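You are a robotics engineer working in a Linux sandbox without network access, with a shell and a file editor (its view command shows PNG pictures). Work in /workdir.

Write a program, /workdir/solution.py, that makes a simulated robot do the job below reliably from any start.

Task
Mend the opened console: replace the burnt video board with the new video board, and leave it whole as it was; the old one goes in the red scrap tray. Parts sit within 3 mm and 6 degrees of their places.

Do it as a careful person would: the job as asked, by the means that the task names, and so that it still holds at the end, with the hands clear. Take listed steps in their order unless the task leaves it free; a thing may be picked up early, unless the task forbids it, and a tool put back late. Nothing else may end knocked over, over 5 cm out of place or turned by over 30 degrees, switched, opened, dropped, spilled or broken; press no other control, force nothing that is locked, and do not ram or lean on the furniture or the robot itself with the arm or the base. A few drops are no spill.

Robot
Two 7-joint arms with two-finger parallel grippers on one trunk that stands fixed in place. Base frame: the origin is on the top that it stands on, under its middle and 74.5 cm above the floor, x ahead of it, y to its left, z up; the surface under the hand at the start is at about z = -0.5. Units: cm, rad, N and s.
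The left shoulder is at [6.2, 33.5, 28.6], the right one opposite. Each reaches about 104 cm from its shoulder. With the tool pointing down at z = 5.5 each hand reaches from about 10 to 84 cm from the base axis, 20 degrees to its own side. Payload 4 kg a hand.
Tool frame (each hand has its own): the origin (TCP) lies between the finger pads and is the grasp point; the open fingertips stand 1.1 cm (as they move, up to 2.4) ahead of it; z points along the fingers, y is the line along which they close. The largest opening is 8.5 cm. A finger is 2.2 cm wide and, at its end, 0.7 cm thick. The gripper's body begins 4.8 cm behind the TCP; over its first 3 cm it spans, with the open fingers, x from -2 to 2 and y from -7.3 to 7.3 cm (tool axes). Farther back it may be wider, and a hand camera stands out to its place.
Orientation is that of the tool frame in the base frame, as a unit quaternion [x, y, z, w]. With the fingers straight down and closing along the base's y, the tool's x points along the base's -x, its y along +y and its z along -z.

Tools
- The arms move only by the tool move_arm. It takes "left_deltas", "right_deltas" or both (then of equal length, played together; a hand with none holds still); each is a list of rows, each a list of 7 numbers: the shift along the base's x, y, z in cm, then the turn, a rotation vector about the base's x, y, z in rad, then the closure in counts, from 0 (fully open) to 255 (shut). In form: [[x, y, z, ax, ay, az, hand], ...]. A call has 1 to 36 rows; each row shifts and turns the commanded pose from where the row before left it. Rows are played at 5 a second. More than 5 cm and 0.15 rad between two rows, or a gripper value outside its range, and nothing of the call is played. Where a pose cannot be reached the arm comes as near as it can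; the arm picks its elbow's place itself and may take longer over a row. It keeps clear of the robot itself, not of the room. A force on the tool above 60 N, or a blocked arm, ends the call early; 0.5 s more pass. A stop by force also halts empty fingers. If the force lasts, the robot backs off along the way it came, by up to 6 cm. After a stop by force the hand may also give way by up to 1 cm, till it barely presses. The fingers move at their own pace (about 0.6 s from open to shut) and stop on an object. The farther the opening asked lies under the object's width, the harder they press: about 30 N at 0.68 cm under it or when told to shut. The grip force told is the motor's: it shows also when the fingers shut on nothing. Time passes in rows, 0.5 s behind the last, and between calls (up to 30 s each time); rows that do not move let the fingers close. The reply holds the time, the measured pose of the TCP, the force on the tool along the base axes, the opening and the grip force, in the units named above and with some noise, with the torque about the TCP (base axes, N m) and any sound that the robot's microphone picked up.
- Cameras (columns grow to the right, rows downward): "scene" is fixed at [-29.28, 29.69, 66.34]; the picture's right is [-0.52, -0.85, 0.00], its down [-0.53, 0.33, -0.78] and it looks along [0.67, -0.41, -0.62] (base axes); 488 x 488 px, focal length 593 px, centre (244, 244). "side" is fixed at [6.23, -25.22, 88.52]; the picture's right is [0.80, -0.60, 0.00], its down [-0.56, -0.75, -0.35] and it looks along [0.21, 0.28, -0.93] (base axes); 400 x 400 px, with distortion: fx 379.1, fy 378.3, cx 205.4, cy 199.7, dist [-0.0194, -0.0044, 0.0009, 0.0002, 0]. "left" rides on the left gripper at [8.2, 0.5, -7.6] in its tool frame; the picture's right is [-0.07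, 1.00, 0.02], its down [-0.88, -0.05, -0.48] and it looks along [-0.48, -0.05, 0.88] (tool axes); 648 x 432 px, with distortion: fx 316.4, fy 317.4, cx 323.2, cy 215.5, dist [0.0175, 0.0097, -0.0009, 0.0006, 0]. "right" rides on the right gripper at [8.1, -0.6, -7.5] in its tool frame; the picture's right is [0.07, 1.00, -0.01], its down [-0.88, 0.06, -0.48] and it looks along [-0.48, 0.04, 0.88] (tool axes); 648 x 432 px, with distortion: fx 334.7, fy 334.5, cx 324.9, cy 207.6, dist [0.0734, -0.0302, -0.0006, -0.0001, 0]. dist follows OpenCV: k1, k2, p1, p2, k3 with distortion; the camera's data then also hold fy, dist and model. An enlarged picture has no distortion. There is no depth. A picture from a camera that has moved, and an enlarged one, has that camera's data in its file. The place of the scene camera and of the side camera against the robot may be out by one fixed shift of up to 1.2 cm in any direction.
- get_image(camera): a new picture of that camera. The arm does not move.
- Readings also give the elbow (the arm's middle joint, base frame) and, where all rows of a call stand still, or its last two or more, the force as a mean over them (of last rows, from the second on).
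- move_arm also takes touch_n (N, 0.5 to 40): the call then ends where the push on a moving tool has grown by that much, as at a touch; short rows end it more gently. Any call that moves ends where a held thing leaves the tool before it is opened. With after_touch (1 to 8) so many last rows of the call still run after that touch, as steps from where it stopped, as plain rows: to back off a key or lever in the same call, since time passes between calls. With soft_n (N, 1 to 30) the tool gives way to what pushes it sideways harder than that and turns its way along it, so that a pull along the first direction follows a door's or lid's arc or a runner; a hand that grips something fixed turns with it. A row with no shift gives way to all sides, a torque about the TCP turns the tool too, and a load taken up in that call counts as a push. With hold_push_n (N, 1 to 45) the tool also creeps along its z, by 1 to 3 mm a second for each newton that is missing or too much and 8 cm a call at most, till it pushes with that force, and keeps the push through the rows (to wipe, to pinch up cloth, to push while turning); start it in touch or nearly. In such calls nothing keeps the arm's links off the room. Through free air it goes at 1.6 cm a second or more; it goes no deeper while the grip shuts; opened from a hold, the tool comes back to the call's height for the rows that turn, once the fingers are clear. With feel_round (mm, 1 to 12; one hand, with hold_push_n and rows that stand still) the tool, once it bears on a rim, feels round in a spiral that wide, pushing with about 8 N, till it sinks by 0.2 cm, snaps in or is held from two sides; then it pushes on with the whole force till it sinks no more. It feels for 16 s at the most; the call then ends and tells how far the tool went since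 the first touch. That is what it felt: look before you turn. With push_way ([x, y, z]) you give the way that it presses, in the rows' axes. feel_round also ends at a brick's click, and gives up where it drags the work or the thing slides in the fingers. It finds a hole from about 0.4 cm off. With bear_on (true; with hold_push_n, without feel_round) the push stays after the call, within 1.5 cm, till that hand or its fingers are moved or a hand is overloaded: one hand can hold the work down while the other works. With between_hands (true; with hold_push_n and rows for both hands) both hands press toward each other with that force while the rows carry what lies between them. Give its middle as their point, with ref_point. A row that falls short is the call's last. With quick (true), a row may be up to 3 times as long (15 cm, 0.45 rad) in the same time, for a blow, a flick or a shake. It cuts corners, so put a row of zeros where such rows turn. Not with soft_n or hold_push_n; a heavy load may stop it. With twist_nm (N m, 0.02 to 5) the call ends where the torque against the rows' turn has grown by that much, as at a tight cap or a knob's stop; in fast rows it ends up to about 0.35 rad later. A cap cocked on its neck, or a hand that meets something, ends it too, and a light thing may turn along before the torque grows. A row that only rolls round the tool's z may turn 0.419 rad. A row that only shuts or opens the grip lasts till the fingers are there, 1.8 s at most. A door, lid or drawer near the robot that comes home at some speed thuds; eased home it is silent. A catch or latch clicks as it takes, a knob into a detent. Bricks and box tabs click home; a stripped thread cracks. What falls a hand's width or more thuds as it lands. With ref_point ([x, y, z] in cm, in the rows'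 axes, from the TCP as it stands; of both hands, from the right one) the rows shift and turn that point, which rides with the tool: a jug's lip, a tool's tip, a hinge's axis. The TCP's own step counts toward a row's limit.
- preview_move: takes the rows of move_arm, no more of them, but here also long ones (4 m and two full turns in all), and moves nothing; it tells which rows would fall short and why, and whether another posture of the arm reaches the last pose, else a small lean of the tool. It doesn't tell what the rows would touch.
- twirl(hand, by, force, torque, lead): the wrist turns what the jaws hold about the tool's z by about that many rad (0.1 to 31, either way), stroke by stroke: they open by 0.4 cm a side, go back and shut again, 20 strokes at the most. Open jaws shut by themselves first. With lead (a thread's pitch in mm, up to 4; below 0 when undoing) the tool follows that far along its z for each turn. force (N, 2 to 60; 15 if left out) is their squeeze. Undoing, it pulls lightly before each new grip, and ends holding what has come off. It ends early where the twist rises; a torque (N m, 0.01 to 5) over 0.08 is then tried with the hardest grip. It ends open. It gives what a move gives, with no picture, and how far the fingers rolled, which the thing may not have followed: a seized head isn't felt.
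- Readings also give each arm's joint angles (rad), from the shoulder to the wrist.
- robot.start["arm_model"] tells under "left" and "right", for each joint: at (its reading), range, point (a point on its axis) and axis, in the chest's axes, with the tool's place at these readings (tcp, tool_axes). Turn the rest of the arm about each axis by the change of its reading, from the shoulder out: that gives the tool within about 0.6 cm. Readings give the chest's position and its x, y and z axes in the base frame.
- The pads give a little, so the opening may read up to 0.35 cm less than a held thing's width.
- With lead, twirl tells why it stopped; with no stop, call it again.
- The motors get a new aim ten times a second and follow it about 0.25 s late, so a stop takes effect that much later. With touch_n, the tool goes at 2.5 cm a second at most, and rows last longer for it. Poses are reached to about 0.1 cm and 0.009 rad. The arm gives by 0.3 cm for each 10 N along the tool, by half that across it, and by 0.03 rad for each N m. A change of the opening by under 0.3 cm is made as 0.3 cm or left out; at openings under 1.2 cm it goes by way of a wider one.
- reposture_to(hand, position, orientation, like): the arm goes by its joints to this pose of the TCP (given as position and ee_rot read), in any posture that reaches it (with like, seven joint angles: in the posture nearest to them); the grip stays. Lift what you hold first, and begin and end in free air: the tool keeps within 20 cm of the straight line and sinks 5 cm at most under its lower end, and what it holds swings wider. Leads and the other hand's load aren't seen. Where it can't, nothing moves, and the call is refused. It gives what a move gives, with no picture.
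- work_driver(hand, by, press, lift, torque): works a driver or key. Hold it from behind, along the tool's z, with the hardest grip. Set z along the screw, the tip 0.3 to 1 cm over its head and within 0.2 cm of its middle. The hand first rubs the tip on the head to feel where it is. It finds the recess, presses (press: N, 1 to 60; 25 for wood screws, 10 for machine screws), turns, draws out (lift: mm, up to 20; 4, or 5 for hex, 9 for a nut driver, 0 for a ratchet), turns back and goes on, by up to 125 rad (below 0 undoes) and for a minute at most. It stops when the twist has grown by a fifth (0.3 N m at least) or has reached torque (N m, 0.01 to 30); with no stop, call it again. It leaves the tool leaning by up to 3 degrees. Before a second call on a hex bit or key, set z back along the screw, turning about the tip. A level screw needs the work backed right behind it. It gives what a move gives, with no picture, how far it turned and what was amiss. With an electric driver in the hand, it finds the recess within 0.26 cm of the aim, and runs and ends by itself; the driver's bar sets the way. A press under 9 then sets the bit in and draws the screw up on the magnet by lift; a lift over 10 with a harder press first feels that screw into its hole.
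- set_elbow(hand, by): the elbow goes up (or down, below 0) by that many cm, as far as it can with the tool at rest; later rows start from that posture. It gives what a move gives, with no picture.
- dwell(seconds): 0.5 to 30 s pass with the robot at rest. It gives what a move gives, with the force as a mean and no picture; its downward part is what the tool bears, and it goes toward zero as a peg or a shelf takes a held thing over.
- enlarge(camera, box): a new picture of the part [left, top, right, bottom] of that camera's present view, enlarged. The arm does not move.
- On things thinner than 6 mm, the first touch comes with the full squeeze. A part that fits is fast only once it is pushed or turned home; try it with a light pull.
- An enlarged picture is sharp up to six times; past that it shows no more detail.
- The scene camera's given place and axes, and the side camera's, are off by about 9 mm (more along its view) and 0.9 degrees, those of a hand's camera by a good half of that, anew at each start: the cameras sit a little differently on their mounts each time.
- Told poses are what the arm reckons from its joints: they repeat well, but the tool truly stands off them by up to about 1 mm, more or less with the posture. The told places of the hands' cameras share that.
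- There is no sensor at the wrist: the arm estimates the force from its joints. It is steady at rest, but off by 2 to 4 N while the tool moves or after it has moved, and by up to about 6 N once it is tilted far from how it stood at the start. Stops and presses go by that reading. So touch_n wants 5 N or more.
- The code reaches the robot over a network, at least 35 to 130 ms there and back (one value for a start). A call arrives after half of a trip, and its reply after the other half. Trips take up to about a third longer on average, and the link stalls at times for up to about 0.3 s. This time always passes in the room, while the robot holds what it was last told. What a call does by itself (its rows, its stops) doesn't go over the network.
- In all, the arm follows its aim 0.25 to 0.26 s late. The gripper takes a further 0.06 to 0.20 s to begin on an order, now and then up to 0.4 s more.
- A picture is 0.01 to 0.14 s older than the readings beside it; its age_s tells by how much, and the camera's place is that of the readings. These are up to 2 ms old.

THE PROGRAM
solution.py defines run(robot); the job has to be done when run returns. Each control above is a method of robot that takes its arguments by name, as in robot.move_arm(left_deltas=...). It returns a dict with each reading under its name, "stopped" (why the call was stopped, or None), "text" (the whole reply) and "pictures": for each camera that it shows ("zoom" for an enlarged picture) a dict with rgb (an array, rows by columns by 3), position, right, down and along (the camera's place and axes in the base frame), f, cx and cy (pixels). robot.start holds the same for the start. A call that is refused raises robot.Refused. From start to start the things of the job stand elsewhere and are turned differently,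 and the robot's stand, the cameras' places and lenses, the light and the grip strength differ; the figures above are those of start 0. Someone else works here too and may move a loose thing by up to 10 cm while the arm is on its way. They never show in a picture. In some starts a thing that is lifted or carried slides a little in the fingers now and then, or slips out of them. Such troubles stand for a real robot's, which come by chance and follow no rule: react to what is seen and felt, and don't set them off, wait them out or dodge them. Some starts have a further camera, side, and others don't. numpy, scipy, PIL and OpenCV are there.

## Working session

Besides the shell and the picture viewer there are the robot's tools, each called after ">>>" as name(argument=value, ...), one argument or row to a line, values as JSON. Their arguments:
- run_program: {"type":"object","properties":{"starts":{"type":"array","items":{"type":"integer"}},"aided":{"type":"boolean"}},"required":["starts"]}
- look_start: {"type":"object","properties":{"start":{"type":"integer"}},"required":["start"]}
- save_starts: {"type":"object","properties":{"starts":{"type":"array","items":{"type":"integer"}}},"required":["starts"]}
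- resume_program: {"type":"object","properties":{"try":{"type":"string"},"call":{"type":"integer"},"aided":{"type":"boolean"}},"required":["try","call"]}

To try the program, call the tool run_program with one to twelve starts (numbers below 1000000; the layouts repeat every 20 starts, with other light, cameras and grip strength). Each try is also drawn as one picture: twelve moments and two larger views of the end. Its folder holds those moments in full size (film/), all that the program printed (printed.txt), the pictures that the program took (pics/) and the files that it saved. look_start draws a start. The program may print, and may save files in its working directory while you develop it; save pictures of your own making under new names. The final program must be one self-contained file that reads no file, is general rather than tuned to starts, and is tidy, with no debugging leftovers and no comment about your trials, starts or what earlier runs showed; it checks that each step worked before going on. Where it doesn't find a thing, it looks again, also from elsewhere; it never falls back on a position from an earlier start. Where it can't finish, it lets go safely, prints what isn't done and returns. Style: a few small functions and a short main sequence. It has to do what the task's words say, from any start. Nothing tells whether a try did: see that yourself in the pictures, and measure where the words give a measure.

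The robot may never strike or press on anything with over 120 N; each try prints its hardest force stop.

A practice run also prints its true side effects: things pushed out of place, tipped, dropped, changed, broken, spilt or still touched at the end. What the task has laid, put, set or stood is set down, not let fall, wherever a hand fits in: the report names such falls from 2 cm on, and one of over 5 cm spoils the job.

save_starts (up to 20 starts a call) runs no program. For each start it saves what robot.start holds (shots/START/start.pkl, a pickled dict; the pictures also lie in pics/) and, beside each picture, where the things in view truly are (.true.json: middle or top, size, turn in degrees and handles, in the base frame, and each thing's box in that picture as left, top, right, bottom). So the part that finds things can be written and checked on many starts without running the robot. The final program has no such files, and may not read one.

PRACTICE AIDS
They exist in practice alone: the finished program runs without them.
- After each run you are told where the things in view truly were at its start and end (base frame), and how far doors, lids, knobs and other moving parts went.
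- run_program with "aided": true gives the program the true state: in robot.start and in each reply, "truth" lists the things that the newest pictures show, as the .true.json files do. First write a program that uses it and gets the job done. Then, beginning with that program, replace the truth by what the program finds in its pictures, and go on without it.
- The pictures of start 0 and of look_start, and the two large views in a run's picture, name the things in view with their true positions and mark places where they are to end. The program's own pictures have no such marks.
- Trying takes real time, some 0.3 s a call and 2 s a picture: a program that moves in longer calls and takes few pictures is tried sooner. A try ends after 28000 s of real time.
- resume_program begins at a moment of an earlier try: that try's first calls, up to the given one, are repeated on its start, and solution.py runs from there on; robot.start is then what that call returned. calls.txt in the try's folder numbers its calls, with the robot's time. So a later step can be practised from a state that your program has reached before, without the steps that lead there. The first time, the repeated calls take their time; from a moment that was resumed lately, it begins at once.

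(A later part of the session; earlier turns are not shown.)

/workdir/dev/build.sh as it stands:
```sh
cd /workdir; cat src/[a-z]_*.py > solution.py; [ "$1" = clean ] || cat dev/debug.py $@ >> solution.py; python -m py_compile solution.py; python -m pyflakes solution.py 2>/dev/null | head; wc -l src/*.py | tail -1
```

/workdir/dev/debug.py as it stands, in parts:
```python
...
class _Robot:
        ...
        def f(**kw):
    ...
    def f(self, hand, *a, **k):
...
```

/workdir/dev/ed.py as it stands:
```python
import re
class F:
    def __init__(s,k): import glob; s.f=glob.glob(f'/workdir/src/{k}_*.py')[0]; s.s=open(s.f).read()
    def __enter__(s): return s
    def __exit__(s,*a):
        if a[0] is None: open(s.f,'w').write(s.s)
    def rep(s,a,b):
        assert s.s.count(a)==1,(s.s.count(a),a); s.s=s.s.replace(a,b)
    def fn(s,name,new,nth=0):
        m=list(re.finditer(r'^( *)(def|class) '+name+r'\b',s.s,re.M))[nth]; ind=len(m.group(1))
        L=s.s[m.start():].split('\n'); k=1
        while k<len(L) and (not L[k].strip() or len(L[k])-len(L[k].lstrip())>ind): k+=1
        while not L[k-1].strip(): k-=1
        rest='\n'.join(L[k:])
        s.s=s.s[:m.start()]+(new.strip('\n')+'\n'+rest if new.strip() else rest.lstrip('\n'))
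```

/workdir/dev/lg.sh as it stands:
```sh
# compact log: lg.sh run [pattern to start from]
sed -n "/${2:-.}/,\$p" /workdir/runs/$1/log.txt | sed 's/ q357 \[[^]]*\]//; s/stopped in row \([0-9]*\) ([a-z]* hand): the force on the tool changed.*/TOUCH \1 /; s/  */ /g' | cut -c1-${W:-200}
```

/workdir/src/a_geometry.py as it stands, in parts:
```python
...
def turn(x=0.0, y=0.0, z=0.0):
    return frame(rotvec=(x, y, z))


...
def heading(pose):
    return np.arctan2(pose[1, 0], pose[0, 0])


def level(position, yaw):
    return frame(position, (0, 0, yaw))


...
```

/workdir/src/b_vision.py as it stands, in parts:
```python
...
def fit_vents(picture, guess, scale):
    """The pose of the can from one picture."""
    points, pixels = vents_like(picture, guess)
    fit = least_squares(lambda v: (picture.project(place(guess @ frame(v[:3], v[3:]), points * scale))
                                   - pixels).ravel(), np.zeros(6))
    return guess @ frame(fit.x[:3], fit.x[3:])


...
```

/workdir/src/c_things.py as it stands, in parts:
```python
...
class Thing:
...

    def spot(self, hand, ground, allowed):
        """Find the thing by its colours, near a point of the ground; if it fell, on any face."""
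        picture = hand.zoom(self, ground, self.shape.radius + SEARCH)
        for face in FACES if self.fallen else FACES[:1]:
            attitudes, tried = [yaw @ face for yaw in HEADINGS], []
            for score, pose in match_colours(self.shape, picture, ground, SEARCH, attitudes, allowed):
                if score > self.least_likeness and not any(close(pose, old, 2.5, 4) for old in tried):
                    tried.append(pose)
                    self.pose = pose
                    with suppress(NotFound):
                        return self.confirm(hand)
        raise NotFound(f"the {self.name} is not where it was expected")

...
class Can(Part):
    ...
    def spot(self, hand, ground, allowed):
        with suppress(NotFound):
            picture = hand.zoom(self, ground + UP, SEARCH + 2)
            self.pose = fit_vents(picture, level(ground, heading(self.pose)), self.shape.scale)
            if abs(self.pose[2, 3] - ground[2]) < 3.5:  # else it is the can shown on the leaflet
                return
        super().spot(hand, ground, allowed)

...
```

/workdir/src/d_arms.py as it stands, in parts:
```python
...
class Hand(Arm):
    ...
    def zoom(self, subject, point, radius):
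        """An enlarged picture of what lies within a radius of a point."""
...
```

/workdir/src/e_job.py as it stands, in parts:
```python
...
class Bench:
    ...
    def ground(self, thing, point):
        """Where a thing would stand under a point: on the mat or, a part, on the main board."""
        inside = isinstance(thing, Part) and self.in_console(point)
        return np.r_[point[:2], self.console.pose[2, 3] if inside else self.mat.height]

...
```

>>> run_program(
  starts=[35],
  aided=true,
)

```text
start 35: the program crashed; ended at 258 s after 195 calls; force stops 0; side effects: vp old is still touched; picture: runs/023_start35/film.png
truly, at the start (base frame, cm): new video board middle [36.9, -16.0, 1.6], turned -3.0 degrees; steel shield can middle [28.1, -1.5, 3.3], turned -88.0 degrees; red scrap tray top [34.6, 25.4, 0.8], turned -82.0 degrees; video board leaflet middle [59.4, 2.0, 12.9], turned -88.0 degrees; opened console middle [34.0, 4.0, 3.0], turned -88.0 degrees; teal job board middle [32.1, 1.1, 0.4], turned -88.0 degrees; red scrap tray middle [34.6, 25.4, 1.6], turned 98.0 degrees
truly, at the end (base frame, cm): new video board middle [37.0, -16.0, 1.6], turned -3.0 degrees; steel shield can middle [21.0, -3.4, 1.5], turned -88.0 degrees; burnt video board middle [34.0, 25.1, 5.4], turned -75.0 degrees; red scrap tray top [34.6, 25.4, 0.8], turned -82.0 degrees; red scrap tray middle [34.6, 25.4, 1.6], turned 98.0 degrees; opened console middle [34.0, 4.0, 3.0], turned -88.0 degrees; video board leaflet middle [59.4, 2.0, 12.9], turned -88.0 degrees; teal job board middle [32.2, 1.1, 0.4], turned -88.0 degrees
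Trouble: the burnt board is not between the fingers.
Traceback (most recent call last):
  File "solution.py", line 1492, in run
    try: _g(robot)
         ~~^^^^^^^
  File "solution.py", line 1470, in run
    t = _tm.time(); _g(_Robot(robot)); print('calls', _S['n'], 'real %.0f s' % (_tm.time() - t), 'cpu %.0f' % _tm.process_time())
                    ~~^^^^^^^^^^^^^^^
  File "solution.py", line 1396, in run
    while steps and attempt(bench, steps[0][1]):
                    ~~~~~~~^^^^^^^^^^^^^^^^^^^^
  File "solution.py", line 1382, in attempt
    step(bench)
    ~~~~^^^^^^^
  File "solution.py", line 1458, in f
    try: return g(*a, **k)
                ~^^^^^^^^^
  File "solution.py", line 1341, in scrap_burnt_board
    carry_over_tray(bench, hand)
    ~~~~~~~~~~~~~~~^^^^^^^^^^^^^
  File "solution.py", line 1329, in carry_over_tray
    bench.tray.spot(hand, bench.ground(bench.tray, aim))
    ~~~~~~~~~~~~~~~^^^^^^^^^^^^^^^^^^^^^^^^^^^^^^^^^^^^^
  File "solution.py", line 1432, in f
    try: return g(self, hand, *a, **k)
                ~^^^^^^^^^^^^^^^^^^^^^
TypeError: Thing.spot() missing 1 required positional argument: 'allowed'
```

```bash
cd /workdir && sed -i 's/def spot(self, hand, ground, allowed):/def spot(self, hand, ground, allowed=None):/' src/c_things.py && python -m pylint --version 2>&1 | head -1; python -m pyflakes --version 2>&1 | head -1; sh dev/build.sh dev/drop.py
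```

```text
python3.13: No module named pylint
python3.13: No module named pyflakes
 1400 total
```

>>> run_program(
  starts=[35],
  aided=true,
)

```text
start 35: the program ran to its end; ended at 821 s after 596 calls; force stops 0; side effects: none; picture: runs/024_start35/film.png
truly, at the start (base frame, cm): new video board middle [36.9, -16.0, 1.6], turned -3.0 degrees; steel shield can middle [28.1, -1.5, 3.3], turned -88.0 degrees; red scrap tray top [34.6, 25.4, 0.8], turned -82.0 degrees; video board leaflet middle [59.4, 2.0, 12.9], turned -88.0 degrees; opened console middle [34.0, 4.0, 3.0], turned -88.0 degrees; teal job board middle [32.1, 1.1, 0.4], turned -88.0 degrees; red scrap tray middle [34.6, 25.4, 1.6], turned 98.0 degrees
truly, at the end (base frame, cm): steel shield can middle [28.1, -1.4, 3.3], turned -88.0 degrees; burnt video board middle [33.9, 25.1, 1.5], turned -75.0 degrees; red scrap tray top [34.6, 25.4, 0.8], turned -82.0 degrees; teal job board middle [32.2, 1.1, 0.4], turned -88.0 degrees; opened console middle [34.1, 4.0, 3.0], turned -88.0 degrees; red scrap tray middle [34.6, 25.4, 1.6], turned 98.0 degrees; video board leaflet middle [59.4, 2.0, 12.9], turned -88.0 degrees
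Trouble: the burnt board is not between the fingers.
Trouble: the new board is not between the fingers.
Trouble: the new board is not between the fingers.
Trouble: the shield can is not between the fingers.
Trouble: the shield can is not between the fingers.
The console is mended.
calls 596 real 758 s cpu 23
```

```bash
cd /workdir && grep -E "DROP|TROUBLE|put_right|roll_on|FAILED" runs/024_start35/log.txt | cut -c1-170; W=170 sh dev/lg.sh 024_start35 "> put_right" | grep -v " repo \|match" | awk '!/move/ || /TOUCH|heard|stopped/' | head -60
```

```text
148 206.0   DROP burnt board after 5.1 console xyz [-4.89  1.3   2.53] landed [-4.83  1.5   1.09] tilt 14
149 207.9   TROUBLE in scrap_burnt_board the burnt board is not between the fingers
247 322.7     DROP new board after 6.1 console xyz [18.24  6.1   2.53] landed [18.2   6.15 -0.97] tilt 0
248 324.6     TROUBLE in line_up the new board is not between the fingers
248 324.6    TROUBLE in enter_seat the new board is not between the fingers
248 324.6   TROUBLE in fit the new board is not between the fingers
292 376.9     DROP new board after 2.2 console xyz [15.84  5.74  2.47] landed [15.98  5.76 -0.29] tilt 18
293 378.8     TROUBLE in line_up the new board is not between the fingers
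293 378.8    TROUBLE in enter_seat the new board is not between the fingers
293 378.8   TROUBLE in fit the new board is not between the fingers
385 499.5     DROP shield can after 5.4 console xyz [ 0.48 -1.9   2.65] landed [ 0.61 -9.56 -0.73] tilt 180
386 501.4     TROUBLE in line_up the shield can is not between the fingers
386 501.4    TROUBLE in enter_seat the shield can is not between the fingers
386 501.4   TROUBLE in fit the shield can is not between the fingers
431 549.1    > put_right shield can
442 563.7     choose put_right 36 room 3.4 0.0s
442 563.7     choose put_right 36 room -1.4 0.1s
458 603.1     > roll_on shield can
458 603.1      choose roll_on 4 room -1.5 0.0s
478 639.6     > roll_on shield can
478 639.6      choose roll_on 4 room -2.0 0.0s
534 736.1     DROP shield can after 3.7 console xyz [-6.49 -6.56  2.51] landed [-6.55 -6.65 -0.74] tilt 0
535 738.4     TROUBLE in line_up the shield can is not between the fingers
535 738.4    TROUBLE in enter_seat the shield can is not between the fingers
535 738.4   TROUBLE in fit the shield can is not between the fingers
431 549.1 > put_right shield can
431 549.1 > free_place right
431 549.1 choose best_view 48 room 3.7 0.0s
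431 549.1 choose step_aside 550 room 3.8 0.3s
442 563.7 choose free_place 270 room 3.2 0.1s
442 563.7 choose put_right 36 room 3.4 0.0s
442 563.7 choose put_right 36 room -1.4 0.1s
442 563.7 > take_hold right shield can
447 577.4 MEASURE shield can [18.72 -2.43 2.14] y-77.3 t180.0 => [18.55 -2.47 2.55] y-77.3 t180.0 [0.4 0.39 0.38 0.38 0.87] TRUE d [-0.05 -0.07 -0.06] y -77.0 t 180
447 577.4 MEASURE shield can [18.72 -2.43 2.14] y-77.3 t180.0 => [18.55 -2.47 2.55] y-77.3 t180.0 [0.4 0.39 0.38 0.38 0.87] TRUE d [-0.05 -0.07 -0.06] y -77.0 t 180
451 584.4 > carry right
455 594.0 > set_down right
456 600.1 move r [ 0. 0. -5.86] -> [17.66, 7.12, 3.74] F [-0.6, -0.4, 1.3] w 5.68 TOUCH 27 
458 603.1 > roll_on shield can
458 603.1 choose roll_on 4 room -1.5 0.0s
458 603.1 choose step_aside 550 room 3.8 0.3s
475 633.7 > set_down right
476 636.4 move r [ 0. 0. -2.3] -> [19.05, 6.6, 3.35] F [-0.7, 0.9, 3.1] w 5.72 TOUCH 11 
478 639.6 > roll_on shield can
478 639.6 choose roll_on 4 room -2.0 0.0s
494 673.7 > set_down right
495 677.2 move r [ 0. 0. -3.46] -> [18.53, 6.85, 2.56] F [-0.5, 1.7, 2.3] w 5.68 TOUCH 15 
497 680.6 > find shield can
497 680.6 choose best_view 48 room 3.6 0.0s
497 680.6 choose step_aside 550 room 3.6 0.3s
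511 699.1 SPOT shield can [18.23 6.98 0.78] y70.5 t0.6 => [18.19 6.95 0.31] y70.6 t0.2 [] TRUE d [-0.01 0.05 -0.08] y 70.0 t 0
511 699.1 choose pick_up 4 room 3.7 0.0s
511 699.1 > take_hold right shield can
511 699.1 choose step_aside 550 room 3.6 0.3s
524 724.9 MEASURE shield can [18.19 6.95 0.31] y70.6 t0.2 => [18.19 6.92 0.45] y70.6 t0.1 [] TRUE d [-0.01 0.02 0.05] y 70.0 t 0
529 731.6 MEASURE shield can [18.14 6.91 2.09] y70.2 t0.1 => [18.20 6.87 2.04] y70.6 t0.1 [] TRUE d [ 0. -0.02 0.05] y 70.0 t 0
529 731.6 > enter_seat right
529 731.6 > line_up right
529 731.6 > carry right
534 736.1 DROP shield can after 3.7 console xyz [-6.49 -6.56 2.51] landed [-6.55 -6.65 -0.74] tilt 0
535 738.4 TROUBLE in line_up the shield can is not between the fingers
535 738.4 TROUBLE in enter_seat the shield can is not between the fingers
535 738.4 TROUBLE in fit the shield can is not between the fingers
535 738.4 > empty_hands
537 740.8 > find_seat
537 740.8 > find console
537 740.8 choose best_view 48 room 3.7 0.0s
537 740.8 choose step_aside 550 room 3.6 0.3s
549 756.0 SPOT console [28.06 -1.43 2.24] y-88.1 t0.0 => [27.89 -1.23 2.29] y-90.0 t0.0 [] TRUE d [0. 0.03 0.08] y -88.0 t 0
549 756.0 choose best_view 48 room 3.8 0.0s
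554 761.3 MEASURE new board [28.06 -1.43 2.55] y-88.1 t0.0 => [28.06 -1.41 2.54] y-88.2 t0.0 [0.81] TRUE d [-0.04 -0.01 -0.06] y -88.0 t 0
554 761.3 > fit shield can
554 761.3 > pick_up shield can
554 761.3 > find shield can
554 761.3 choose best_view 48 room 3.9 0.0s
560 766.5 SPOT shield can [21.29 4.85 4.74] y70.6 t0.3 => [21.23 4.91 0.31] y68.6 t0.1 [] TRUE d [ 0.03 0.01 -0.08] y 69.0 t 0
560 766.5 choose pick_up 4 room 3.7 0.0s
560 766.5 > take_hold right shield can
560 766.5 choose step_aside 550 room 3.7 0.3s
572 783.1 MEASURE shield can [21.23 4.91 0.31] y68.6 t0.1 => [21.27 4.86 0.48] y68.6 t0.1 [] TRUE d [ 0.07 -0.04 0.08] y 69.0 t 0
577 789.8 MEASURE shield can [21.33 4.88 2.11] y68.4 t0.0 => [21.32 4.86 2.07] y68.6 t0.2 [] TRUE d [ 0.02 -0.04 0.08] y 68.0 t 0
577 789.8 > enter_seat right
577 789.8 > line_up right
577 789.8 > carry right
582 804.4 MEASURE new board [28.06 -1.41 2.54] y-88.2 t0.0 => [28.14 -1.47 2.65] y-88.1 t0.0 [0.84] TRUE d [ 0.04 -0.07 0.05] y -88.0 t 0
```

```bash
cd /workdir && cat > /tmp/e.py <<'E'
import sys; sys.path.insert(0,'/workdir/dev')
from ed import F
with F('c') as f:
    f.fn('spot', '''    def spot(self, hand, ground, allowed=None):
        """Both ends look alike, so the can is taken to lie the way round that it last did."""
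        guess = level(ground, heading(self.pose))
        with suppress(NotFound):
            self.pose = fit_vents(hand.zoom(self, ground + UP, SEARCH + 2), guess, self.shape.scale)
            if abs(self.pose[2, 3] - ground[2]) < 3.5:  # else it is the can shown on the leaflet
                return
        super().spot(hand, ground, allowed)
        if self.pose[:3, 0] @ guess[:3, 0] < 0:
            self.pose = self.pose @ turn(z=np.pi)
''',1)
E
python /tmp/e.py; sh dev/build.sh dev/drop.py
```

```text
 1403 total
```

>>> run_program(
  starts=[28,29,30,32,33,34,36,37,39,40,41,58],
  aided=true,
)

```text
start 28: the program ran to its end; ended at 1026 s after 746 calls; force stops 0; side effects: none; picture: runs/025_start28/film.png
truly, at the start (base frame, cm): new video board middle [44.0, -24.7, 1.2], turned -39.0 degrees; steel shield can middle [32.4, -9.2, 3.1], turned -101.0 degrees; red scrap tray top [37.8, 17.0, 0.9], turned 73.0 degrees; video board leaflet middle [64.6, -5.4, 13.0], turned -87.0 degrees; opened console middle [38.6, -5.6, 2.8], turned -101.0 degrees; red scrap tray middle [37.8, 17.0, 1.7], turned -107.0 degrees; teal job board middle [37.4, -7.0, 0.5], turned -87.0 degrees
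truly, at the end (base frame, cm): new video board middle [32.5, -9.0, 3.1], turned -102.0 degrees; steel shield can middle [32.5, -9.0, 3.1], turned -102.0 degrees; burnt video board middle [37.5, 17.0, 1.6], turned -71.0 degrees; opened console middle [38.8, -5.5, 2.8], turned -102.0 degrees; teal job board middle [37.5, -7.0, 0.5], turned -87.0 degrees; red scrap tray middle [37.8, 17.1, 1.7], turned -107.0 degrees; video board leaflet middle [64.6, -5.4, 13.0], turned -87.0 degrees
Trouble: the burnt board is not between the fingers.
Trouble: the new board is not between the fingers.
Trouble: the fingers met something beside the new board.
Trouble: the new board is not between the fingers.
Trouble: the shield can is not between the fingers.
Trouble: the shield can is not between the fingers.
The console is mended.
calls 746 real 1187 s cpu 42

start 29: the program ran to its end; ended at 918 s after 683 calls; force stops 0; side effects: none; picture: runs/025_start29/film.png
truly, at the start (base frame, cm): new video board middle [41.1, -23.7, 0.9], turned 121.0 degrees; steel shield can middle [25.9, -9.1, 3.0], turned -74.0 degrees; red scrap tray top [25.5, 19.8, 0.5], turned 39.0 degrees; video board leaflet middle [57.3, -0.2, 12.6], turned -80.0 degrees; opened console middle [30.2, -2.5, 2.7], turned -74.0 degrees; teal job board middle [30.5, -5.0, 0.1], turned -80.0 degrees; red scrap tray middle [25.5, 19.8, 1.4], turned -141.0 degrees
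truly, at the end (base frame, cm): new video board middle [25.9, -9.1, 2.9], turned -74.0 degrees; steel shield can middle [25.9, -9.1, 3.0], turned -74.0 degrees; burnt video board middle [24.6, 19.8, 1.3], turned -80.0 degrees; red scrap tray top [25.5, 19.8, 0.5], turned 39.0 degrees; opened console middle [30.2, -2.5, 2.7], turned -74.0 degrees; teal job board middle [30.5, -5.0, 0.1], turned -80.0 degrees; red scrap tray middle [25.5, 19.8, 1.4], turned -141.0 degrees; video board leaflet middle [57.3, -0.2, 12.6], turned -80.0 degrees
Trouble: the burnt board is not between the fingers.
Trouble: the new board is not between the fingers.
Trouble: the new board is not between the fingers.
Trouble: the shield can is not between the fingers.
Trouble: a move was stopped: stopped in row 2 (left hand): the held thing left the tool; the commanded pose is now the measured one.
Trouble: a call was refused: it found no way there; nothing moved.
Trouble: the shield can is not between the fingers.
The console is mended.
calls 683 real 1063 s cpu 33

start 30: the program ran to its end; ended at 1102 s after 775 calls; force stops 0; side effects: none; picture: runs/025_start30/film.png
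truly, at the start (base frame, cm): new video board middle [45.0, -9.5, 1.4], turned -89.0 degrees; steel shield can middle [33.4, -1.4, 3.4], turned -75.0 degrees; red scrap tray top [34.3, 26.9, 1.0], turned -100.0 degrees; red scrap tray middle [34.3, 26.9, 1.8], turned 80.0 degrees; video board leaflet middle [62.1, 5.9, 13.1], turned -82.0 degrees; opened console middle [37.6, 4.9, 3.1], turned -75.0 degrees; teal job board middle [35.1, 2.0, 0.7], turned -82.0 degrees
truly, at the end (base frame, cm): new video board middle [33.4, -1.4, 3.4], turned -75.0 degrees; steel shield can middle [33.4, -1.4, 3.4], turned -75.0 degrees; burnt video board middle [33.8, 26.5, 1.7], turned -57.0 degrees; teal job board middle [35.1, 2.0, 0.7], turned -82.0 degrees; opened console middle [37.7, 5.0, 3.1], turned -75.0 degrees; video board leaflet middle [62.1, 5.9, 13.1], turned -82.0 degrees; red scrap tray middle [34.3, 27.0, 1.8], turned 80.0 degrees
Trouble: the burnt board is not between the fingers.
Trouble: the new board is not between the fingers.
Trouble: the fingers met something beside the new board.
Trouble: the new board is not between the fingers.
Trouble: the shield can is not between the fingers.
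Trouble: the shield can is not between the fingers.
The console is mended.
calls 775 real 1157 s cpu 28

start 32: the program ran to its end; ended at 726 s after 575 calls; force stops 0; side effects: none; picture: runs/025_start32/film.png
truly, at the start (base frame, cm): new video board middle [40.4, -25.2, 1.3], turned -83.0 degrees; steel shield can middle [28.6, -8.2, 3.5], turned -79.0 degrees; red scrap tray top [30.6, 19.3, 1.0], turned -68.0 degrees; opened console middle [33.7, -1.8, 3.2], turned -79.0 degrees; video board leaflet middle [59.2, 0.0, 13.0], turned -79.0 degrees; red scrap tray middle [30.6, 19.3, 1.8], turned 112.0 degrees; teal job board middle [32.4, -5.0, 0.5], turned -79.0 degrees
truly, at the end (base frame, cm): new video board middle [28.6, -8.2, 3.5], turned -79.0 degrees; steel shield can middle [28.6, -8.2, 3.5], turned -79.0 degrees; burnt video board middle [30.3, 18.8, 1.7], turned -44.0 degrees; red scrap tray top [30.6, 19.3, 0.9], turned -68.0 degrees; teal job board middle [32.4, -5.0, 0.5], turned -79.0 degrees; opened console middle [33.8, -1.8, 3.2], turned -79.0 degrees; red scrap tray middle [30.6, 19.3, 1.8], turned 112.0 degrees; video board leaflet middle [59.2, 0.0, 13.0], turned -79.0 degrees
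Trouble: the shield can is not where it was expected.
Trouble: the burnt board is not between the fingers.
Trouble: the new board is not between the fingers.
Trouble: the new board is not between the fingers.
Trouble: the shield can is not between the fingers.
Trouble: the shield can is not between the fingers.
The console is mended.
calls 575 real 801 s cpu 23

start 33: the program ran to its end; ended at 925 s after 682 calls; force stops 0; side effects: none; picture: runs/025_start33/film.png
truly, at the start (base frame, cm): new video board middle [37.8, -21.4, 0.8], turned 124.0 degrees; steel shield can middle [29.1, -9.0, 2.9], turned -88.0 degrees; red scrap tray top [32.3, 17.1, 0.5], turned -163.0 degrees; video board leaflet middle [58.9, -7.3, 12.6], turned -89.0 degrees; opened console middle [34.8, -3.8, 2.6], turned -88.0 degrees; red scrap tray middle [32.3, 17.1, 1.3], turned 17.0 degrees; teal job board middle [31.6, -8.0, 0.1], turned -89.0 degrees
truly, at the end (base frame, cm): new video board middle [29.3, -8.9, 2.9], turned -89.0 degrees; steel shield can middle [36.3, -20.9, 1.2], turned -60.0 degrees; burnt video board middle [32.0, 16.8, 1.2], turned -61.0 degrees; red scrap tray top [32.3, 17.1, 0.5], turned -163.0 degrees; teal job board middle [31.7, -8.0, 0.1], turned -89.0 degrees; opened console middle [35.1, -3.7, 2.6], turned -89.0 degrees; video board leaflet middle [59.0, -7.3, 12.6], turned -88.0 degrees; red scrap tray middle [32.3, 17.1, 1.3], turned 17.0 degrees
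Trouble: the burnt board is not between the fingers.
Trouble: the new board is not between the fingers.
Trouble: the new board is not between the fingers.
Trouble: the shield can is not between the fingers.
Trouble: the shield can is not between the fingers.
Trouble: a move was stopped: stopped in row 3 (left hand): the held thing left the tool; the commanded pose is now the measured one.
Trouble: the fingers met something beside the shield can.
Trouble: the shield can is not where it was expected.
Not done: put the shield can back
calls 682 real 1029 s cpu 33

start 34: the program ran to its end; ended at 860 s after 697 calls; force stops 0; side effects: none; picture: runs/025_start34/film.png
truly, at the start (base frame, cm): new video board middle [48.2, -22.5, 1.4], turned -65.0 degrees; steel shield can middle [36.7, -10.2, 3.5], turned -60.0 degrees; red scrap tray top [35.3, 18.9, 1.0], turned -137.0 degrees; video board leaflet middle [63.6, 2.0, 13.2], turned -76.0 degrees; opened console middle [39.3, -2.7, 3.2], turned -60.0 degrees; red scrap tray middle [35.3, 18.9, 1.8], turned 43.0 degrees; teal job board middle [37.2, -4.4, 0.7], turned -76.0 degrees
truly, at the end (base frame, cm): new video board middle [36.7, -10.1, 3.5], turned -60.0 degrees; steel shield can middle [36.7, -10.1, 3.5], turned -60.0 degrees; burnt video board middle [34.5, 18.2, 1.8], turned -41.0 degrees; red scrap tray top [35.3, 18.9, 1.0], turned -137.0 degrees; opened console middle [39.3, -2.7, 3.2], turned -60.0 degrees; teal job board middle [37.2, -4.4, 0.7], turned -76.0 degrees; red scrap tray middle [35.3, 18.9, 1.8], turned 43.0 degrees; video board leaflet middle [63.6, 2.0, 13.2], turned -76.0 degrees
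Trouble: the burnt board is not between the fingers.
Trouble: the new board is not between the fingers.
Trouble: the fingers met something beside the new board.
Trouble: the new board is not between the fingers.
Trouble: the shield can is not between the fingers.
Trouble: the shield can is not between the fingers.
The console is mended.
calls 697 real 996 s cpu 32

start 36: the program ran to its end; ended at 820 s after 632 calls; force stops 0; side effects: none; picture: runs/025_start36/film.png
truly, at the start (base frame, cm): new video board middle [42.1, -23.2, 1.4], turned 35.0 degrees; steel shield can middle [30.9, -5.6, 3.4], turned -102.0 degrees; red scrap tray top [38.9, 20.0, 1.1], turned 165.0 degrees; opened console middle [37.3, -2.1, 3.1], turned -102.0 degrees; red scrap tray middle [38.9, 20.0, 1.9], turned -15.0 degrees; video board leaflet middle [63.3, -8.8, 13.3], turned -96.0 degrees; teal job board middle [36.2, -6.0, 0.8], turned -96.0 degrees
truly, at the end (base frame, cm): new video board middle [31.0, -5.6, 3.3], turned -102.0 degrees; steel shield can middle [31.0, -5.6, 3.4], turned -102.0 degrees; burnt video board middle [38.5, 19.7, 1.8], turned -67.0 degrees; red scrap tray top [38.9, 20.0, 1.1], turned 165.0 degrees; opened console middle [37.4, -2.1, 3.1], turned -102.0 degrees; teal job board middle [36.2, -6.0, 0.8], turned -96.0 degrees; red scrap tray middle [38.9, 20.0, 1.9], turned -15.0 degrees; video board leaflet middle [63.3, -8.8, 13.3], turned -96.0 degrees
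Trouble: the burnt board is not between the fingers.
Trouble: the new board is not between the fingers.
Trouble: the new board is not between the fingers.
Trouble: the shield can is not between the fingers.
Trouble: the shield can is not where it was expected.
Trouble: the shield can is not between the fingers.
The console is mended.
calls 632 real 934 s cpu 38

start 37: the program ran to its end; ended at 587 s after 461 calls; force stops 0; side effects: none; picture: runs/025_start37/film.png
truly, at the start (base frame, cm): new video board middle [37.4, -20.0, 0.9], turned -50.0 degrees; steel shield can middle [32.9, -6.9, 2.8], turned -96.0 degrees; red scrap tray top [40.7, 20.0, 0.6], turned 171.0 degrees; red scrap tray middle [40.7, 20.0, 1.4], turned -9.0 degrees; video board leaflet middle [63.9, -10.1, 12.7], turned -98.0 degrees; opened console middle [38.8, -2.8, 2.5], turned -96.0 degrees; teal job board middle [36.6, -6.9, 0.2], turned -97.0 degrees
truly, at the end (base frame, cm): new video board middle [34.3, -8.5, 3.0], turned -113.0 degrees; steel shield can middle [25.7, -6.3, 1.2], turned -97.0 degrees; burnt video board middle [40.4, 19.5, 1.3], turned -50.0 degrees; red scrap tray top [40.7, 20.0, 0.6], turned 171.0 degrees; teal job board middle [36.6, -6.8, 0.2], turned -97.0 degrees; opened console middle [38.8, -2.8, 2.5], turned -96.0 degrees; red scrap tray middle [40.7, 20.0, 1.4], turned -9.0 degrees; video board leaflet middle [63.9, -10.1, 12.7], turned -98.0 degrees
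Trouble: the burnt board is not between the fingers.
Trouble: the new board is not where it was expected.
Trouble: the new board is not between the fingers.
Trouble: the new board is not between the fingers.
Trouble: the fingers met something beside the new board.
Trouble: the new board is not between the fingers.
Not done: fit the new board; put the shield can back
calls 461 real 647 s cpu 26

start 39: the program ran to its end; ended at 781 s after 616 calls; force stops 0; side effects: none; picture: runs/025_start39/film.png
truly, at the start (base frame, cm): new video board middle [45.1, -20.0, 1.3], turned 47.0 degrees; steel shield can middle [27.5, -6.1, 3.5], turned -98.0 degrees; red scrap tray top [33.1, 22.9, 1.0], turned 52.0 degrees; red scrap tray middle [33.1, 22.9, 1.8], turned -128.0 degrees; video board leaflet middle [61.0, -1.9, 13.1], turned -87.0 degrees; opened console middle [34.3, -1.7, 3.2], turned -98.0 degrees; teal job board middle [33.4, -3.7, 0.6], turned -87.0 degrees
truly, at the end (base frame, cm): new video board middle [27.5, -6.2, 3.5], turned -97.0 degrees; steel shield can middle [27.5, -6.2, 3.5], turned -97.0 degrees; burnt video board middle [32.8, 22.4, 1.7], turned -50.0 degrees; red scrap tray top [33.1, 22.9, 1.0], turned 52.0 degrees; opened console middle [34.3, -1.7, 3.2], turned -97.0 degrees; teal job board middle [33.4, -3.7, 0.6], turned -87.0 degrees; red scrap tray middle [33.1, 22.9, 1.8], turned -128.0 degrees; video board leaflet middle [61.0, -1.9, 13.1], turned -87.0 degrees
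Trouble: the burnt board is not between the fingers.
Trouble: the new board is not where it was expected.
Trouble: the new board is not between the fingers.
Trouble: the new board is not between the fingers.
Trouble: the new board is not between the fingers.
Trouble: the shield can is not between the fingers.
Trouble: the shield can is not between the fingers.
The console is mended.
calls 616 real 890 s cpu 41

start 40: the program ran to its end; ended at 800 s after 614 calls; force stops 0; side effects: none; picture: runs/025_start40/film.png
truly, at the start (base frame, cm): new video board middle [34.0, -19.4, 0.9], turned 41.0 degrees; steel shield can middle [24.6, -7.9, 2.8], turned -75.0 degrees; red scrap tray top [23.5, 19.2, 0.7], turned -81.0 degrees; video board leaflet middle [52.1, 6.6, 12.7], turned -77.0 degrees; opened console middle [28.7, -2.0, 2.5], turned -75.0 degrees; red scrap tray middle [23.5, 19.2, 1.5], turned 99.0 degrees; teal job board middle [26.6, -5.2, 0.2], turned -77.0 degrees
truly, at the end (base frame, cm): new video board middle [24.6, -7.8, 2.8], turned -75.0 degrees; steel shield can middle [15.5, -6.5, 1.2], turned -40.0 degrees; burnt video board middle [22.7, 19.2, 1.3], turned -86.0 degrees; red scrap tray top [23.5, 19.2, 0.7], turned -81.0 degrees; teal job board middle [26.6, -5.2, 0.2], turned -77.0 degrees; opened console middle [28.7, -1.9, 2.5], turned -75.0 degrees; red scrap tray middle [23.5, 19.2, 1.5], turned 99.0 degrees; video board leaflet middle [52.1, 6.6, 12.7], turned -77.0 degrees
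Trouble: the burnt board is not between the fingers.
Trouble: the new board is not where it was expected.
Trouble: the new board is not between the fingers.
Trouble: the new board is not between the fingers.
Trouble: the shield can is not between the fingers.
Trouble: there is no safe way to get there.
Trouble: a call was refused: it found no way there; nothing moved.
Trouble: the shield can is not between the fingers.
Trouble: there is no safe way to get there.
Not done: put the shield can back
calls 614 real 894 s cpu 22

start 41: the program ran to its end; ended at 473 s after 396 calls; force stops 0; side effects: none; picture: runs/025_start41/film.png
truly, at the start (base frame, cm): new video board middle [41.5, -25.7, 0.8], turned 135.0 degrees; steel shield can middle [30.3, -10.5, 3.0], turned -102.0 degrees; red scrap tray top [40.7, 15.1, 0.4], turned -101.0 degrees; video board leaflet middle [62.3, -14.5, 12.5], turned -101.0 degrees; opened console middle [37.4, -6.5, 2.7], turned -102.0 degrees; teal job board middle [35.4, -7.7, 0.1], turned -101.0 degrees; red scrap tray middle [40.7, 15.1, 1.2], turned 79.0 degrees
truly, at the end (base frame, cm): new video board middle [36.6, -24.4, 0.8], turned 165.0 degrees; steel shield can middle [23.1, -9.3, 1.2], turned -102.0 degrees; burnt video board middle [39.8, 14.9, 1.2], turned -73.0 degrees; red scrap tray top [40.7, 15.1, 0.4], turned -101.0 degrees; red scrap tray middle [40.7, 15.1, 1.2], turned 79.0 degrees; teal job board middle [35.4, -7.7, 0.1], turned -101.0 degrees; opened console middle [37.4, -6.5, 2.7], turned -102.0 degrees; video board leaflet middle [62.3, -14.5, 12.5], turned -101.0 degrees
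Trouble: the burnt board is not between the fingers.
Trouble: the new board is not between the fingers.
Trouble: there is no safe way to get there.
Trouble: there is no safe way to get there.
Trouble: there is no safe way to get there.
Trouble: there is no safe way to get there.
Not done: fit the new board; put the shield can back
calls 396 real 576 s cpu 16

start 58: the program ran to its end; ended at 519 s after 400 calls; force stops 0; side effects: none; picture: runs/025_start58/film.png
truly, at the start (base frame, cm): new video board middle [34.9, 0.6, 1.3], turned 9.0 degrees; steel shield can middle [41.3, 16.6, 3.4], turned -152.0 degrees; red scrap tray top [66.6, 25.1, 1.0], turned 102.0 degrees; video board leaflet middle [59.4, -9.9, 13.1], turned -147.0 degrees; opened console middle [48.4, 13.7, 3.1], turned -152.0 degrees; teal job board middle [43.0, 12.1, 0.6], turned -146.0 degrees; red scrap tray middle [66.6, 25.1, 1.9], turned -78.0 degrees
truly, at the end (base frame, cm): new video board middle [35.2, 8.7, 2.0], turned 118.0 degrees; steel shield can middle [46.7, 28.3, 1.7], turned -152.0 degrees; burnt video board middle [66.2, 25.8, 1.7], turned -142.0 degrees; red scrap tray top [66.6, 25.2, 1.0], turned 102.0 degrees; teal job board middle [43.0, 12.1, 0.6], turned -146.0 degrees; opened console middle [48.4, 13.8, 3.1], turned -152.0 degrees; video board leaflet middle [59.4, -9.9, 13.1], turned -147.0 degrees; red scrap tray middle [66.6, 25.2, 1.9], turned -78.0 degrees
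Trouble: the burnt board is not between the fingers.
Trouble: the new board is not between the fingers.
Trouble: the fingers met something beside the new board.
Trouble: the new board is not between the fingers.
Trouble: the fingers met something beside the new board.
Trouble: the new board is not between the fingers.
Not done: fit the new board; put the shield can back
calls 400 real 598 s cpu 17
```

```bash
cd /workdir && for s in 41 58 37; do echo == $s; grep -E "DROP|TROUBLE in (take_hold|put_right|roll_on|set_down|carry|free)|put_right|roll_on|FAILED|(SPOT|MEASURE) new" runs/025_start$s/log.txt | sed 's/  */ /g' | cut -c1-175 | uniq | tail -32; done
```

```text
== 41
237 293.7 SPOT new board None => [41.52 -25.73 0.07] y135.0 t0.0 [0.95] TRUE d [ 0.02 -0.03 -0.01] y 135.0 t 0
253 323.8 MEASURE new board [41.52 -25.73 0.07] y135.0 t0.0 => [41.47 -25.74 0.07] y135.0 t0.0 [0.98] TRUE d [-0.03 -0.04 -0.02] y 135.0 t 0
258 330.3 MEASURE new board [41.55 -25.73 1.68] y134.6 t0.2 => [41.49 -25.77 1.63] y134.6 t0.2 [0.82] TRUE d [-0.01 0.03 -0.05] y 135.0 t 0
263 335.2 DROP new board after 4.7 console xyz [ 9.11 11.11 2.49] landed [12.4 9.01 -1.01] tilt 180
294 371.7 MEASURE new board [36.50 -24.54 1.41] y170.0 t180.0 => [36.60 -24.47 1.54] y165.4 t180.0 [0.95] TRUE d [ 0. -0.07 0.02] y 165.0 t 180
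295 371.7 SPOT new board [39.32 -21.59 4.29] y134.7 t0.2 => [36.60 -24.47 1.54] y165.4 t180.0 [0.95] TRUE d [ 0. -0.07 0.02] y 165.0 t 180
295 371.7 > put_right new board
300 377.0 choose FAILED free_place 20 -11.671754532563256
304 381.1 choose put_right 36 room 3.4 0.0s
304 381.1 choose FAILED put_right 36 -4.119687172018317
304 381.1 TROUBLE in put_right there is no safe way to get there
324 401.0 MEASURE new board [36.60 -24.47 1.41] y170.0 t180.0 => [36.63 -24.46 1.57] y165.4 t180.0 [1.] TRUE d [ 0.03 -0.06 0.06] y 165.0 t 180
325 401.0 SPOT new board [36.60 -24.47 1.54] y165.4 t180.0 => [36.63 -24.46 1.57] y165.4 t180.0 [1.] TRUE d [ 0.03 -0.06 0.06] y 165.0 t 180
325 401.0 > put_right new board
330 406.4 choose FAILED free_place 70 -12.8561847653462
334 410.4 choose put_right 36 room 3.4 0.0s
334 410.4 choose FAILED put_right 36 -4.093660549313483
334 410.4 TROUBLE in put_right there is no safe way to get there
354 430.8 MEASURE new board [36.50 -24.46 1.41] y170.0 t180.0 => [36.61 -24.47 1.56] y165.4 t180.0 [1.] TRUE d [ 0.01 -0.07 0.05] y 165.0 t 180
355 430.8 SPOT new board [36.63 -24.46 1.57] y165.4 t180.0 => [36.61 -24.47 1.56] y165.4 t180.0 [1.] TRUE d [ 0.01 -0.07 0.05] y 165.0 t 180
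355 430.8 > put_right new board
360 436.4 choose FAILED free_place 68 -12.900293618477583
364 440.3 choose put_right 36 room 3.4 0.0s
364 440.3 choose FAILED put_right 36 -4.097569339185547
364 440.3 TROUBLE in put_right there is no safe way to get there
384 460.8 MEASURE new board [36.61 -24.47 1.41] y170.0 t180.0 => [36.62 -24.48 1.57] y165.4 t180.0 [1.] TRUE d [ 0.02 -0.08 0.05] y 165.0 t 180
385 460.8 SPOT new board [36.61 -24.47 1.56] y165.4 t180.0 => [36.62 -24.48 1.57] y165.4 t180.0 [1.] TRUE d [ 0.02 -0.08 0.05] y 165.0 t 180
385 460.8 > put_right new board
390 466.3 choose FAILED free_place 70 -12.883262241479176
394 470.2 choose put_right 36 room 3.4 0.0s
394 470.2 choose FAILED put_right 36 -4.1011422629427585
394 470.2 TROUBLE in put_right there is no safe way to get there
== 58
149 228.6 DROP burnt board after 4.4 console xyz [-4.58 0.61 2.57] landed [-4.77 0.69 1.02] tilt 9
220 306.9 MEASURE new board [34.86 0.73 0.65] y10.0 t0.0 => [34.91 0.61 0.75] y8.6 t0.0 [0.94] TRUE d [ 0.01 -0.09 0.12] y 9.0 t 0
221 306.9 SPOT new board None => [34.91 0.61 0.75] y8.6 t0.0 [0.94] TRUE d [ 0.01 -0.09 0.12] y 9.0 t 0
227 313.5 MEASURE new board [34.91 0.61 0.75] y8.6 t0.0 => [34.91 0.63 0.75] y8.6 t0.0 [0.97] TRUE d [ 0.01 -0.07 0.11] y 9.0 t 0
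232 320.6 MEASURE new board [34.98 0.69 2.30] y8.8 t0.4 => [34.99 0.67 2.29] y8.7 t0.3 [0.85] TRUE d [ 0.09 -0.03 0.05] y 9.0 t 0
237 325.1 DROP new board after 3.1 console xyz [10.28 9.59 2.5 ] landed [10.29 9.53 -0.95] tilt 0
262 352.2 MEASURE new board [36.51 3.47 0.65] y10.0 t0.0 => [36.54 3.47 0.67] y9.8 t0.0 [0.95] TRUE d [-0.06 0.07 0.04] y 10.0 t 0
263 352.2 SPOT new board [36.64 3.34 4.73] y8.9 t0.3 => [36.54 3.47 0.67] y9.8 t0.0 [0.95] TRUE d [-0.06 0.07 0.04] y 10.0 t 0
274 365.8 MEASURE new board [36.54 3.47 0.67] y9.8 t0.0 => [36.63 3.36 0.72] y9.9 t0.0 [0.97] TRUE d [ 0.03 -0.04 0.09] y 10.0 t 0
276 368.4 TROUBLE in take_hold the fingers met something beside the new board
302 395.6 MEASURE new board [36.51 3.48 0.65] y10.0 t0.0 => [36.54 3.47 0.66] y9.9 t0.0 [0.93] TRUE d [-0.06 0.07 0.03] y 10.0 t 0
303 395.6 SPOT new board [36.63 3.36 0.72] y9.9 t0.0 => [36.54 3.47 0.66] y9.9 t0.0 [0.93] TRUE d [-0.06 0.07 0.03] y 10.0 t 0
303 395.6 > put_right new board
309 401.9 choose put_right 36 room 4.0 0.0s
316 421.6 MEASURE new board [36.54 3.47 0.66] y9.9 t0.0 => [36.49 3.42 0.67] y9.9 t0.0 [0.95] TRUE d [-0.11 0.02 0.03] y 10.0 t 0
321 429.9 TROUBLE in carry the new board is not between the fingers
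321 429.9 TROUBLE in put_right the new board is not between the fingers
340 449.2 MEASURE new board [36.56 3.59 0.65] y20.0 t0.0 => [36.42 3.57 0.70] y22.4 t0.0 [0.94] TRUE d [-0.08 0.07 0.06] y 22.0 t 0
341 449.2 SPOT new board [36.56 3.33 6.19] y10.1 t0.3 => [36.42 3.57 0.70] y22.4 t0.0 [0.94] TRUE d [-0.08 0.07 0.06] y 22.0 t 0
353 464.3 MEASURE new board [36.42 3.57 0.70] y22.4 t0.0 => [36.59 3.48 0.72] y22.3 t0.0 [0.96] TRUE d [ 0.09 -0.02 0.09] y 22.0 t 0
355 467.1 TROUBLE in take_hold the fingers met something beside the new board
380 493.4 MEASURE new board [36.46 3.60 0.65] y20.0 t0.0 => [36.42 3.58 0.69] y22.4 t0.0 [0.93] TRUE d [-0.08 0.08 0.06] y 22.0 t 0
381 493.4 SPOT new board [36.59 3.48 0.72] y22.3 t0.0 => [36.42 3.58 0.69] y22.4 t0.0 [0.93] TRUE d [-0.08 0.08 0.06] y 22.0 t 0
381 493.4 > put_right new board
386 498.9 choose put_right 36 room 4.0 0.0s
392 506.3 MEASURE new board [36.42 3.58 0.69] y22.4 t0.0 => [36.44 3.56 0.65] y22.4 t0.0 [0.95] TRUE d [-0.06 0.06 0.02] y 22.0 t 0
398 516.0 TROUBLE in carry the new board is not between the fingers
398 516.0 TROUBLE in put_right the new board is not between the fingers
== 37
138 194.3 DROP burnt board after 8.8 console xyz [-8.74 1.47 2.46] landed [-7.58 1.36 1.28] tilt 21
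220 285.8 MEASURE new board [37.49 -19.81 0.24] y-50.0 t0.0 => [37.54 -19.91 0.22] y-50.3 t0.0 [0.96] TRUE d [ 0.14 -0.01 -0.05] y -50.0 t 0
221 285.8 SPOT new board None => [37.54 -19.91 0.22] y-50.3 t0.0 [0.96] TRUE d [ 0.14 -0.01 -0.05] y -50.0 t 0
236 305.1 MEASURE new board [37.54 -19.91 0.22] y-50.3 t0.0 => the new board is not where it was expected [0. 0. 0. 0.01 0. 0.01 0. 0.02 0.03 0. 0. 0. 0. 0. 0. 0.03 0.03 0.02 
236 305.1 TROUBLE in take_hold the new board is not where it was expected
263 338.4 SPOT new board [37.54 -19.91 0.22] y-50.3 t0.0 => the new board is not where it was expected [] TRUE d [-6.86 5.69 -0.05] y -57.0 t 0
272 347.1 SPOT new board [37.54 -19.91 0.22] y-50.3 t0.0 => the new board is not where it was expected [] TRUE d [-6.86 5.69 -0.05] y -57.0 t 0
283 357.3 MEASURE new board [44.58 -25.60 0.24] y-60.0 t0.0 => [44.54 -25.60 0.19] y-57.5 t0.0 [0.96] TRUE d [ 0.14 -0. -0.08] y -57.0 t 0
284 357.3 SPOT new board [37.54 -19.91 0.22] y-50.3 t0.0 => [44.54 -25.60 0.19] y-57.5 t0.0 [0.96] TRUE d [ 0.14 -0. -0.08] y -57.0 t 0
297 376.5 MEASURE new board [44.54 -25.60 0.19] y-57.5 t0.0 => [44.38 -25.65 0.31] y-57.5 t0.0 [0.98] TRUE d [-0.03 -0.05 0.04] y -57.0 t 0
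302 383.4 MEASURE new board [44.36 -25.65 1.86] y-57.4 t0.0 => [44.37 -25.65 1.92] y-57.4 t0.0 [0.89] TRUE d [-0.03 -0.05 0.05] y -57.0 t 0
307 388.7 DROP new board after 6.6 console xyz [12.01 9.91 2.39] landed [12.05 9.93 -0.85] tilt 0
337 425.4 MEASURE new board [41.62 -19.75 0.24] y-60.0 t0.0 => [41.60 -19.73 0.20] y-56.5 t0.0 [0.97] TRUE d [ 0.1 0.07 -0.07] y -56.0 t 0
338 425.4 SPOT new board [41.50 -19.75 4.13] y-57.4 t0.3 => [41.60 -19.73 0.20] y-56.5 t0.0 [0.97] TRUE d [ 0.1 0.07 -0.07] y -56.0 t 0
351 443.6 MEASURE new board [41.60 -19.73 0.20] y-56.5 t0.0 => [41.44 -19.83 0.27] y-56.6 t0.0 [0.98] TRUE d [-0.06 -0.03 -0. ] y -56.0 t 0
356 450.5 MEASURE new board [41.43 -19.83 1.90] y-56.5 t0.0 => [41.45 -19.81 1.89] y-56.5 t0.0 [0.88] TRUE d [-0.05 -0.01 0.02] y -56.0 t 0
361 455.1 DROP new board after 2.8 console xyz [9.76 8.35 2.47] landed [ 9.67 8.38 -0.82] tilt 0
391 491.2 MEASURE new board [40.28 -17.27 0.24] y-60.0 t0.0 => [40.34 -17.24 0.20] y-56.5 t0.0 [0.99] TRUE d [ 0.14 0.06 -0.07] y -57.0 t 0
392 491.2 SPOT new board [40.16 -17.38 4.18] y-56.5 t0.0 => [40.34 -17.24 0.20] y-56.5 t0.0 [0.99] TRUE d [ 0.14 0.06 -0.07] y -57.0 t 0
405 509.4 MEASURE new board [40.34 -17.24 0.20] y-56.5 t0.0 => [40.20 -17.35 0.30] y-56.6 t0.0 [0.98] TRUE d [-0. -0.05 0.03] y -57.0 t 0
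407 512.2 TROUBLE in take_hold the fingers met something beside the new board
436 546.6 MEASURE new board [40.31 -17.23 0.24] y-60.0 t0.0 => [40.35 -17.23 0.22] y-56.5 t0.0 [0.98] TRUE d [ 0.15 0.07 -0.05] y -57.0 t 0
437 546.6 SPOT new board [40.20 -17.35 0.30] y-56.6 t0.0 => [40.35 -17.23 0.22] y-56.5 t0.0 [0.98] TRUE d [ 0.15 0.07 -0.05] y -57.0 t 0
437 546.6 > put_right new board
442 552.2 choose put_right 36 room 4.0 0.0s
448 563.6 MEASURE new board [40.35 -17.23 0.22] y-56.5 t0.0 => [40.27 -17.25 0.21] y-56.5 t0.0 [0.96] TRUE d [ 0.07 0.05 -0.06] y -57.0 t 0
459 584.5 TROUBLE in carry the new board is not between the fingers
459 584.5 TROUBLE in put_right the new board is not between the fingers
```

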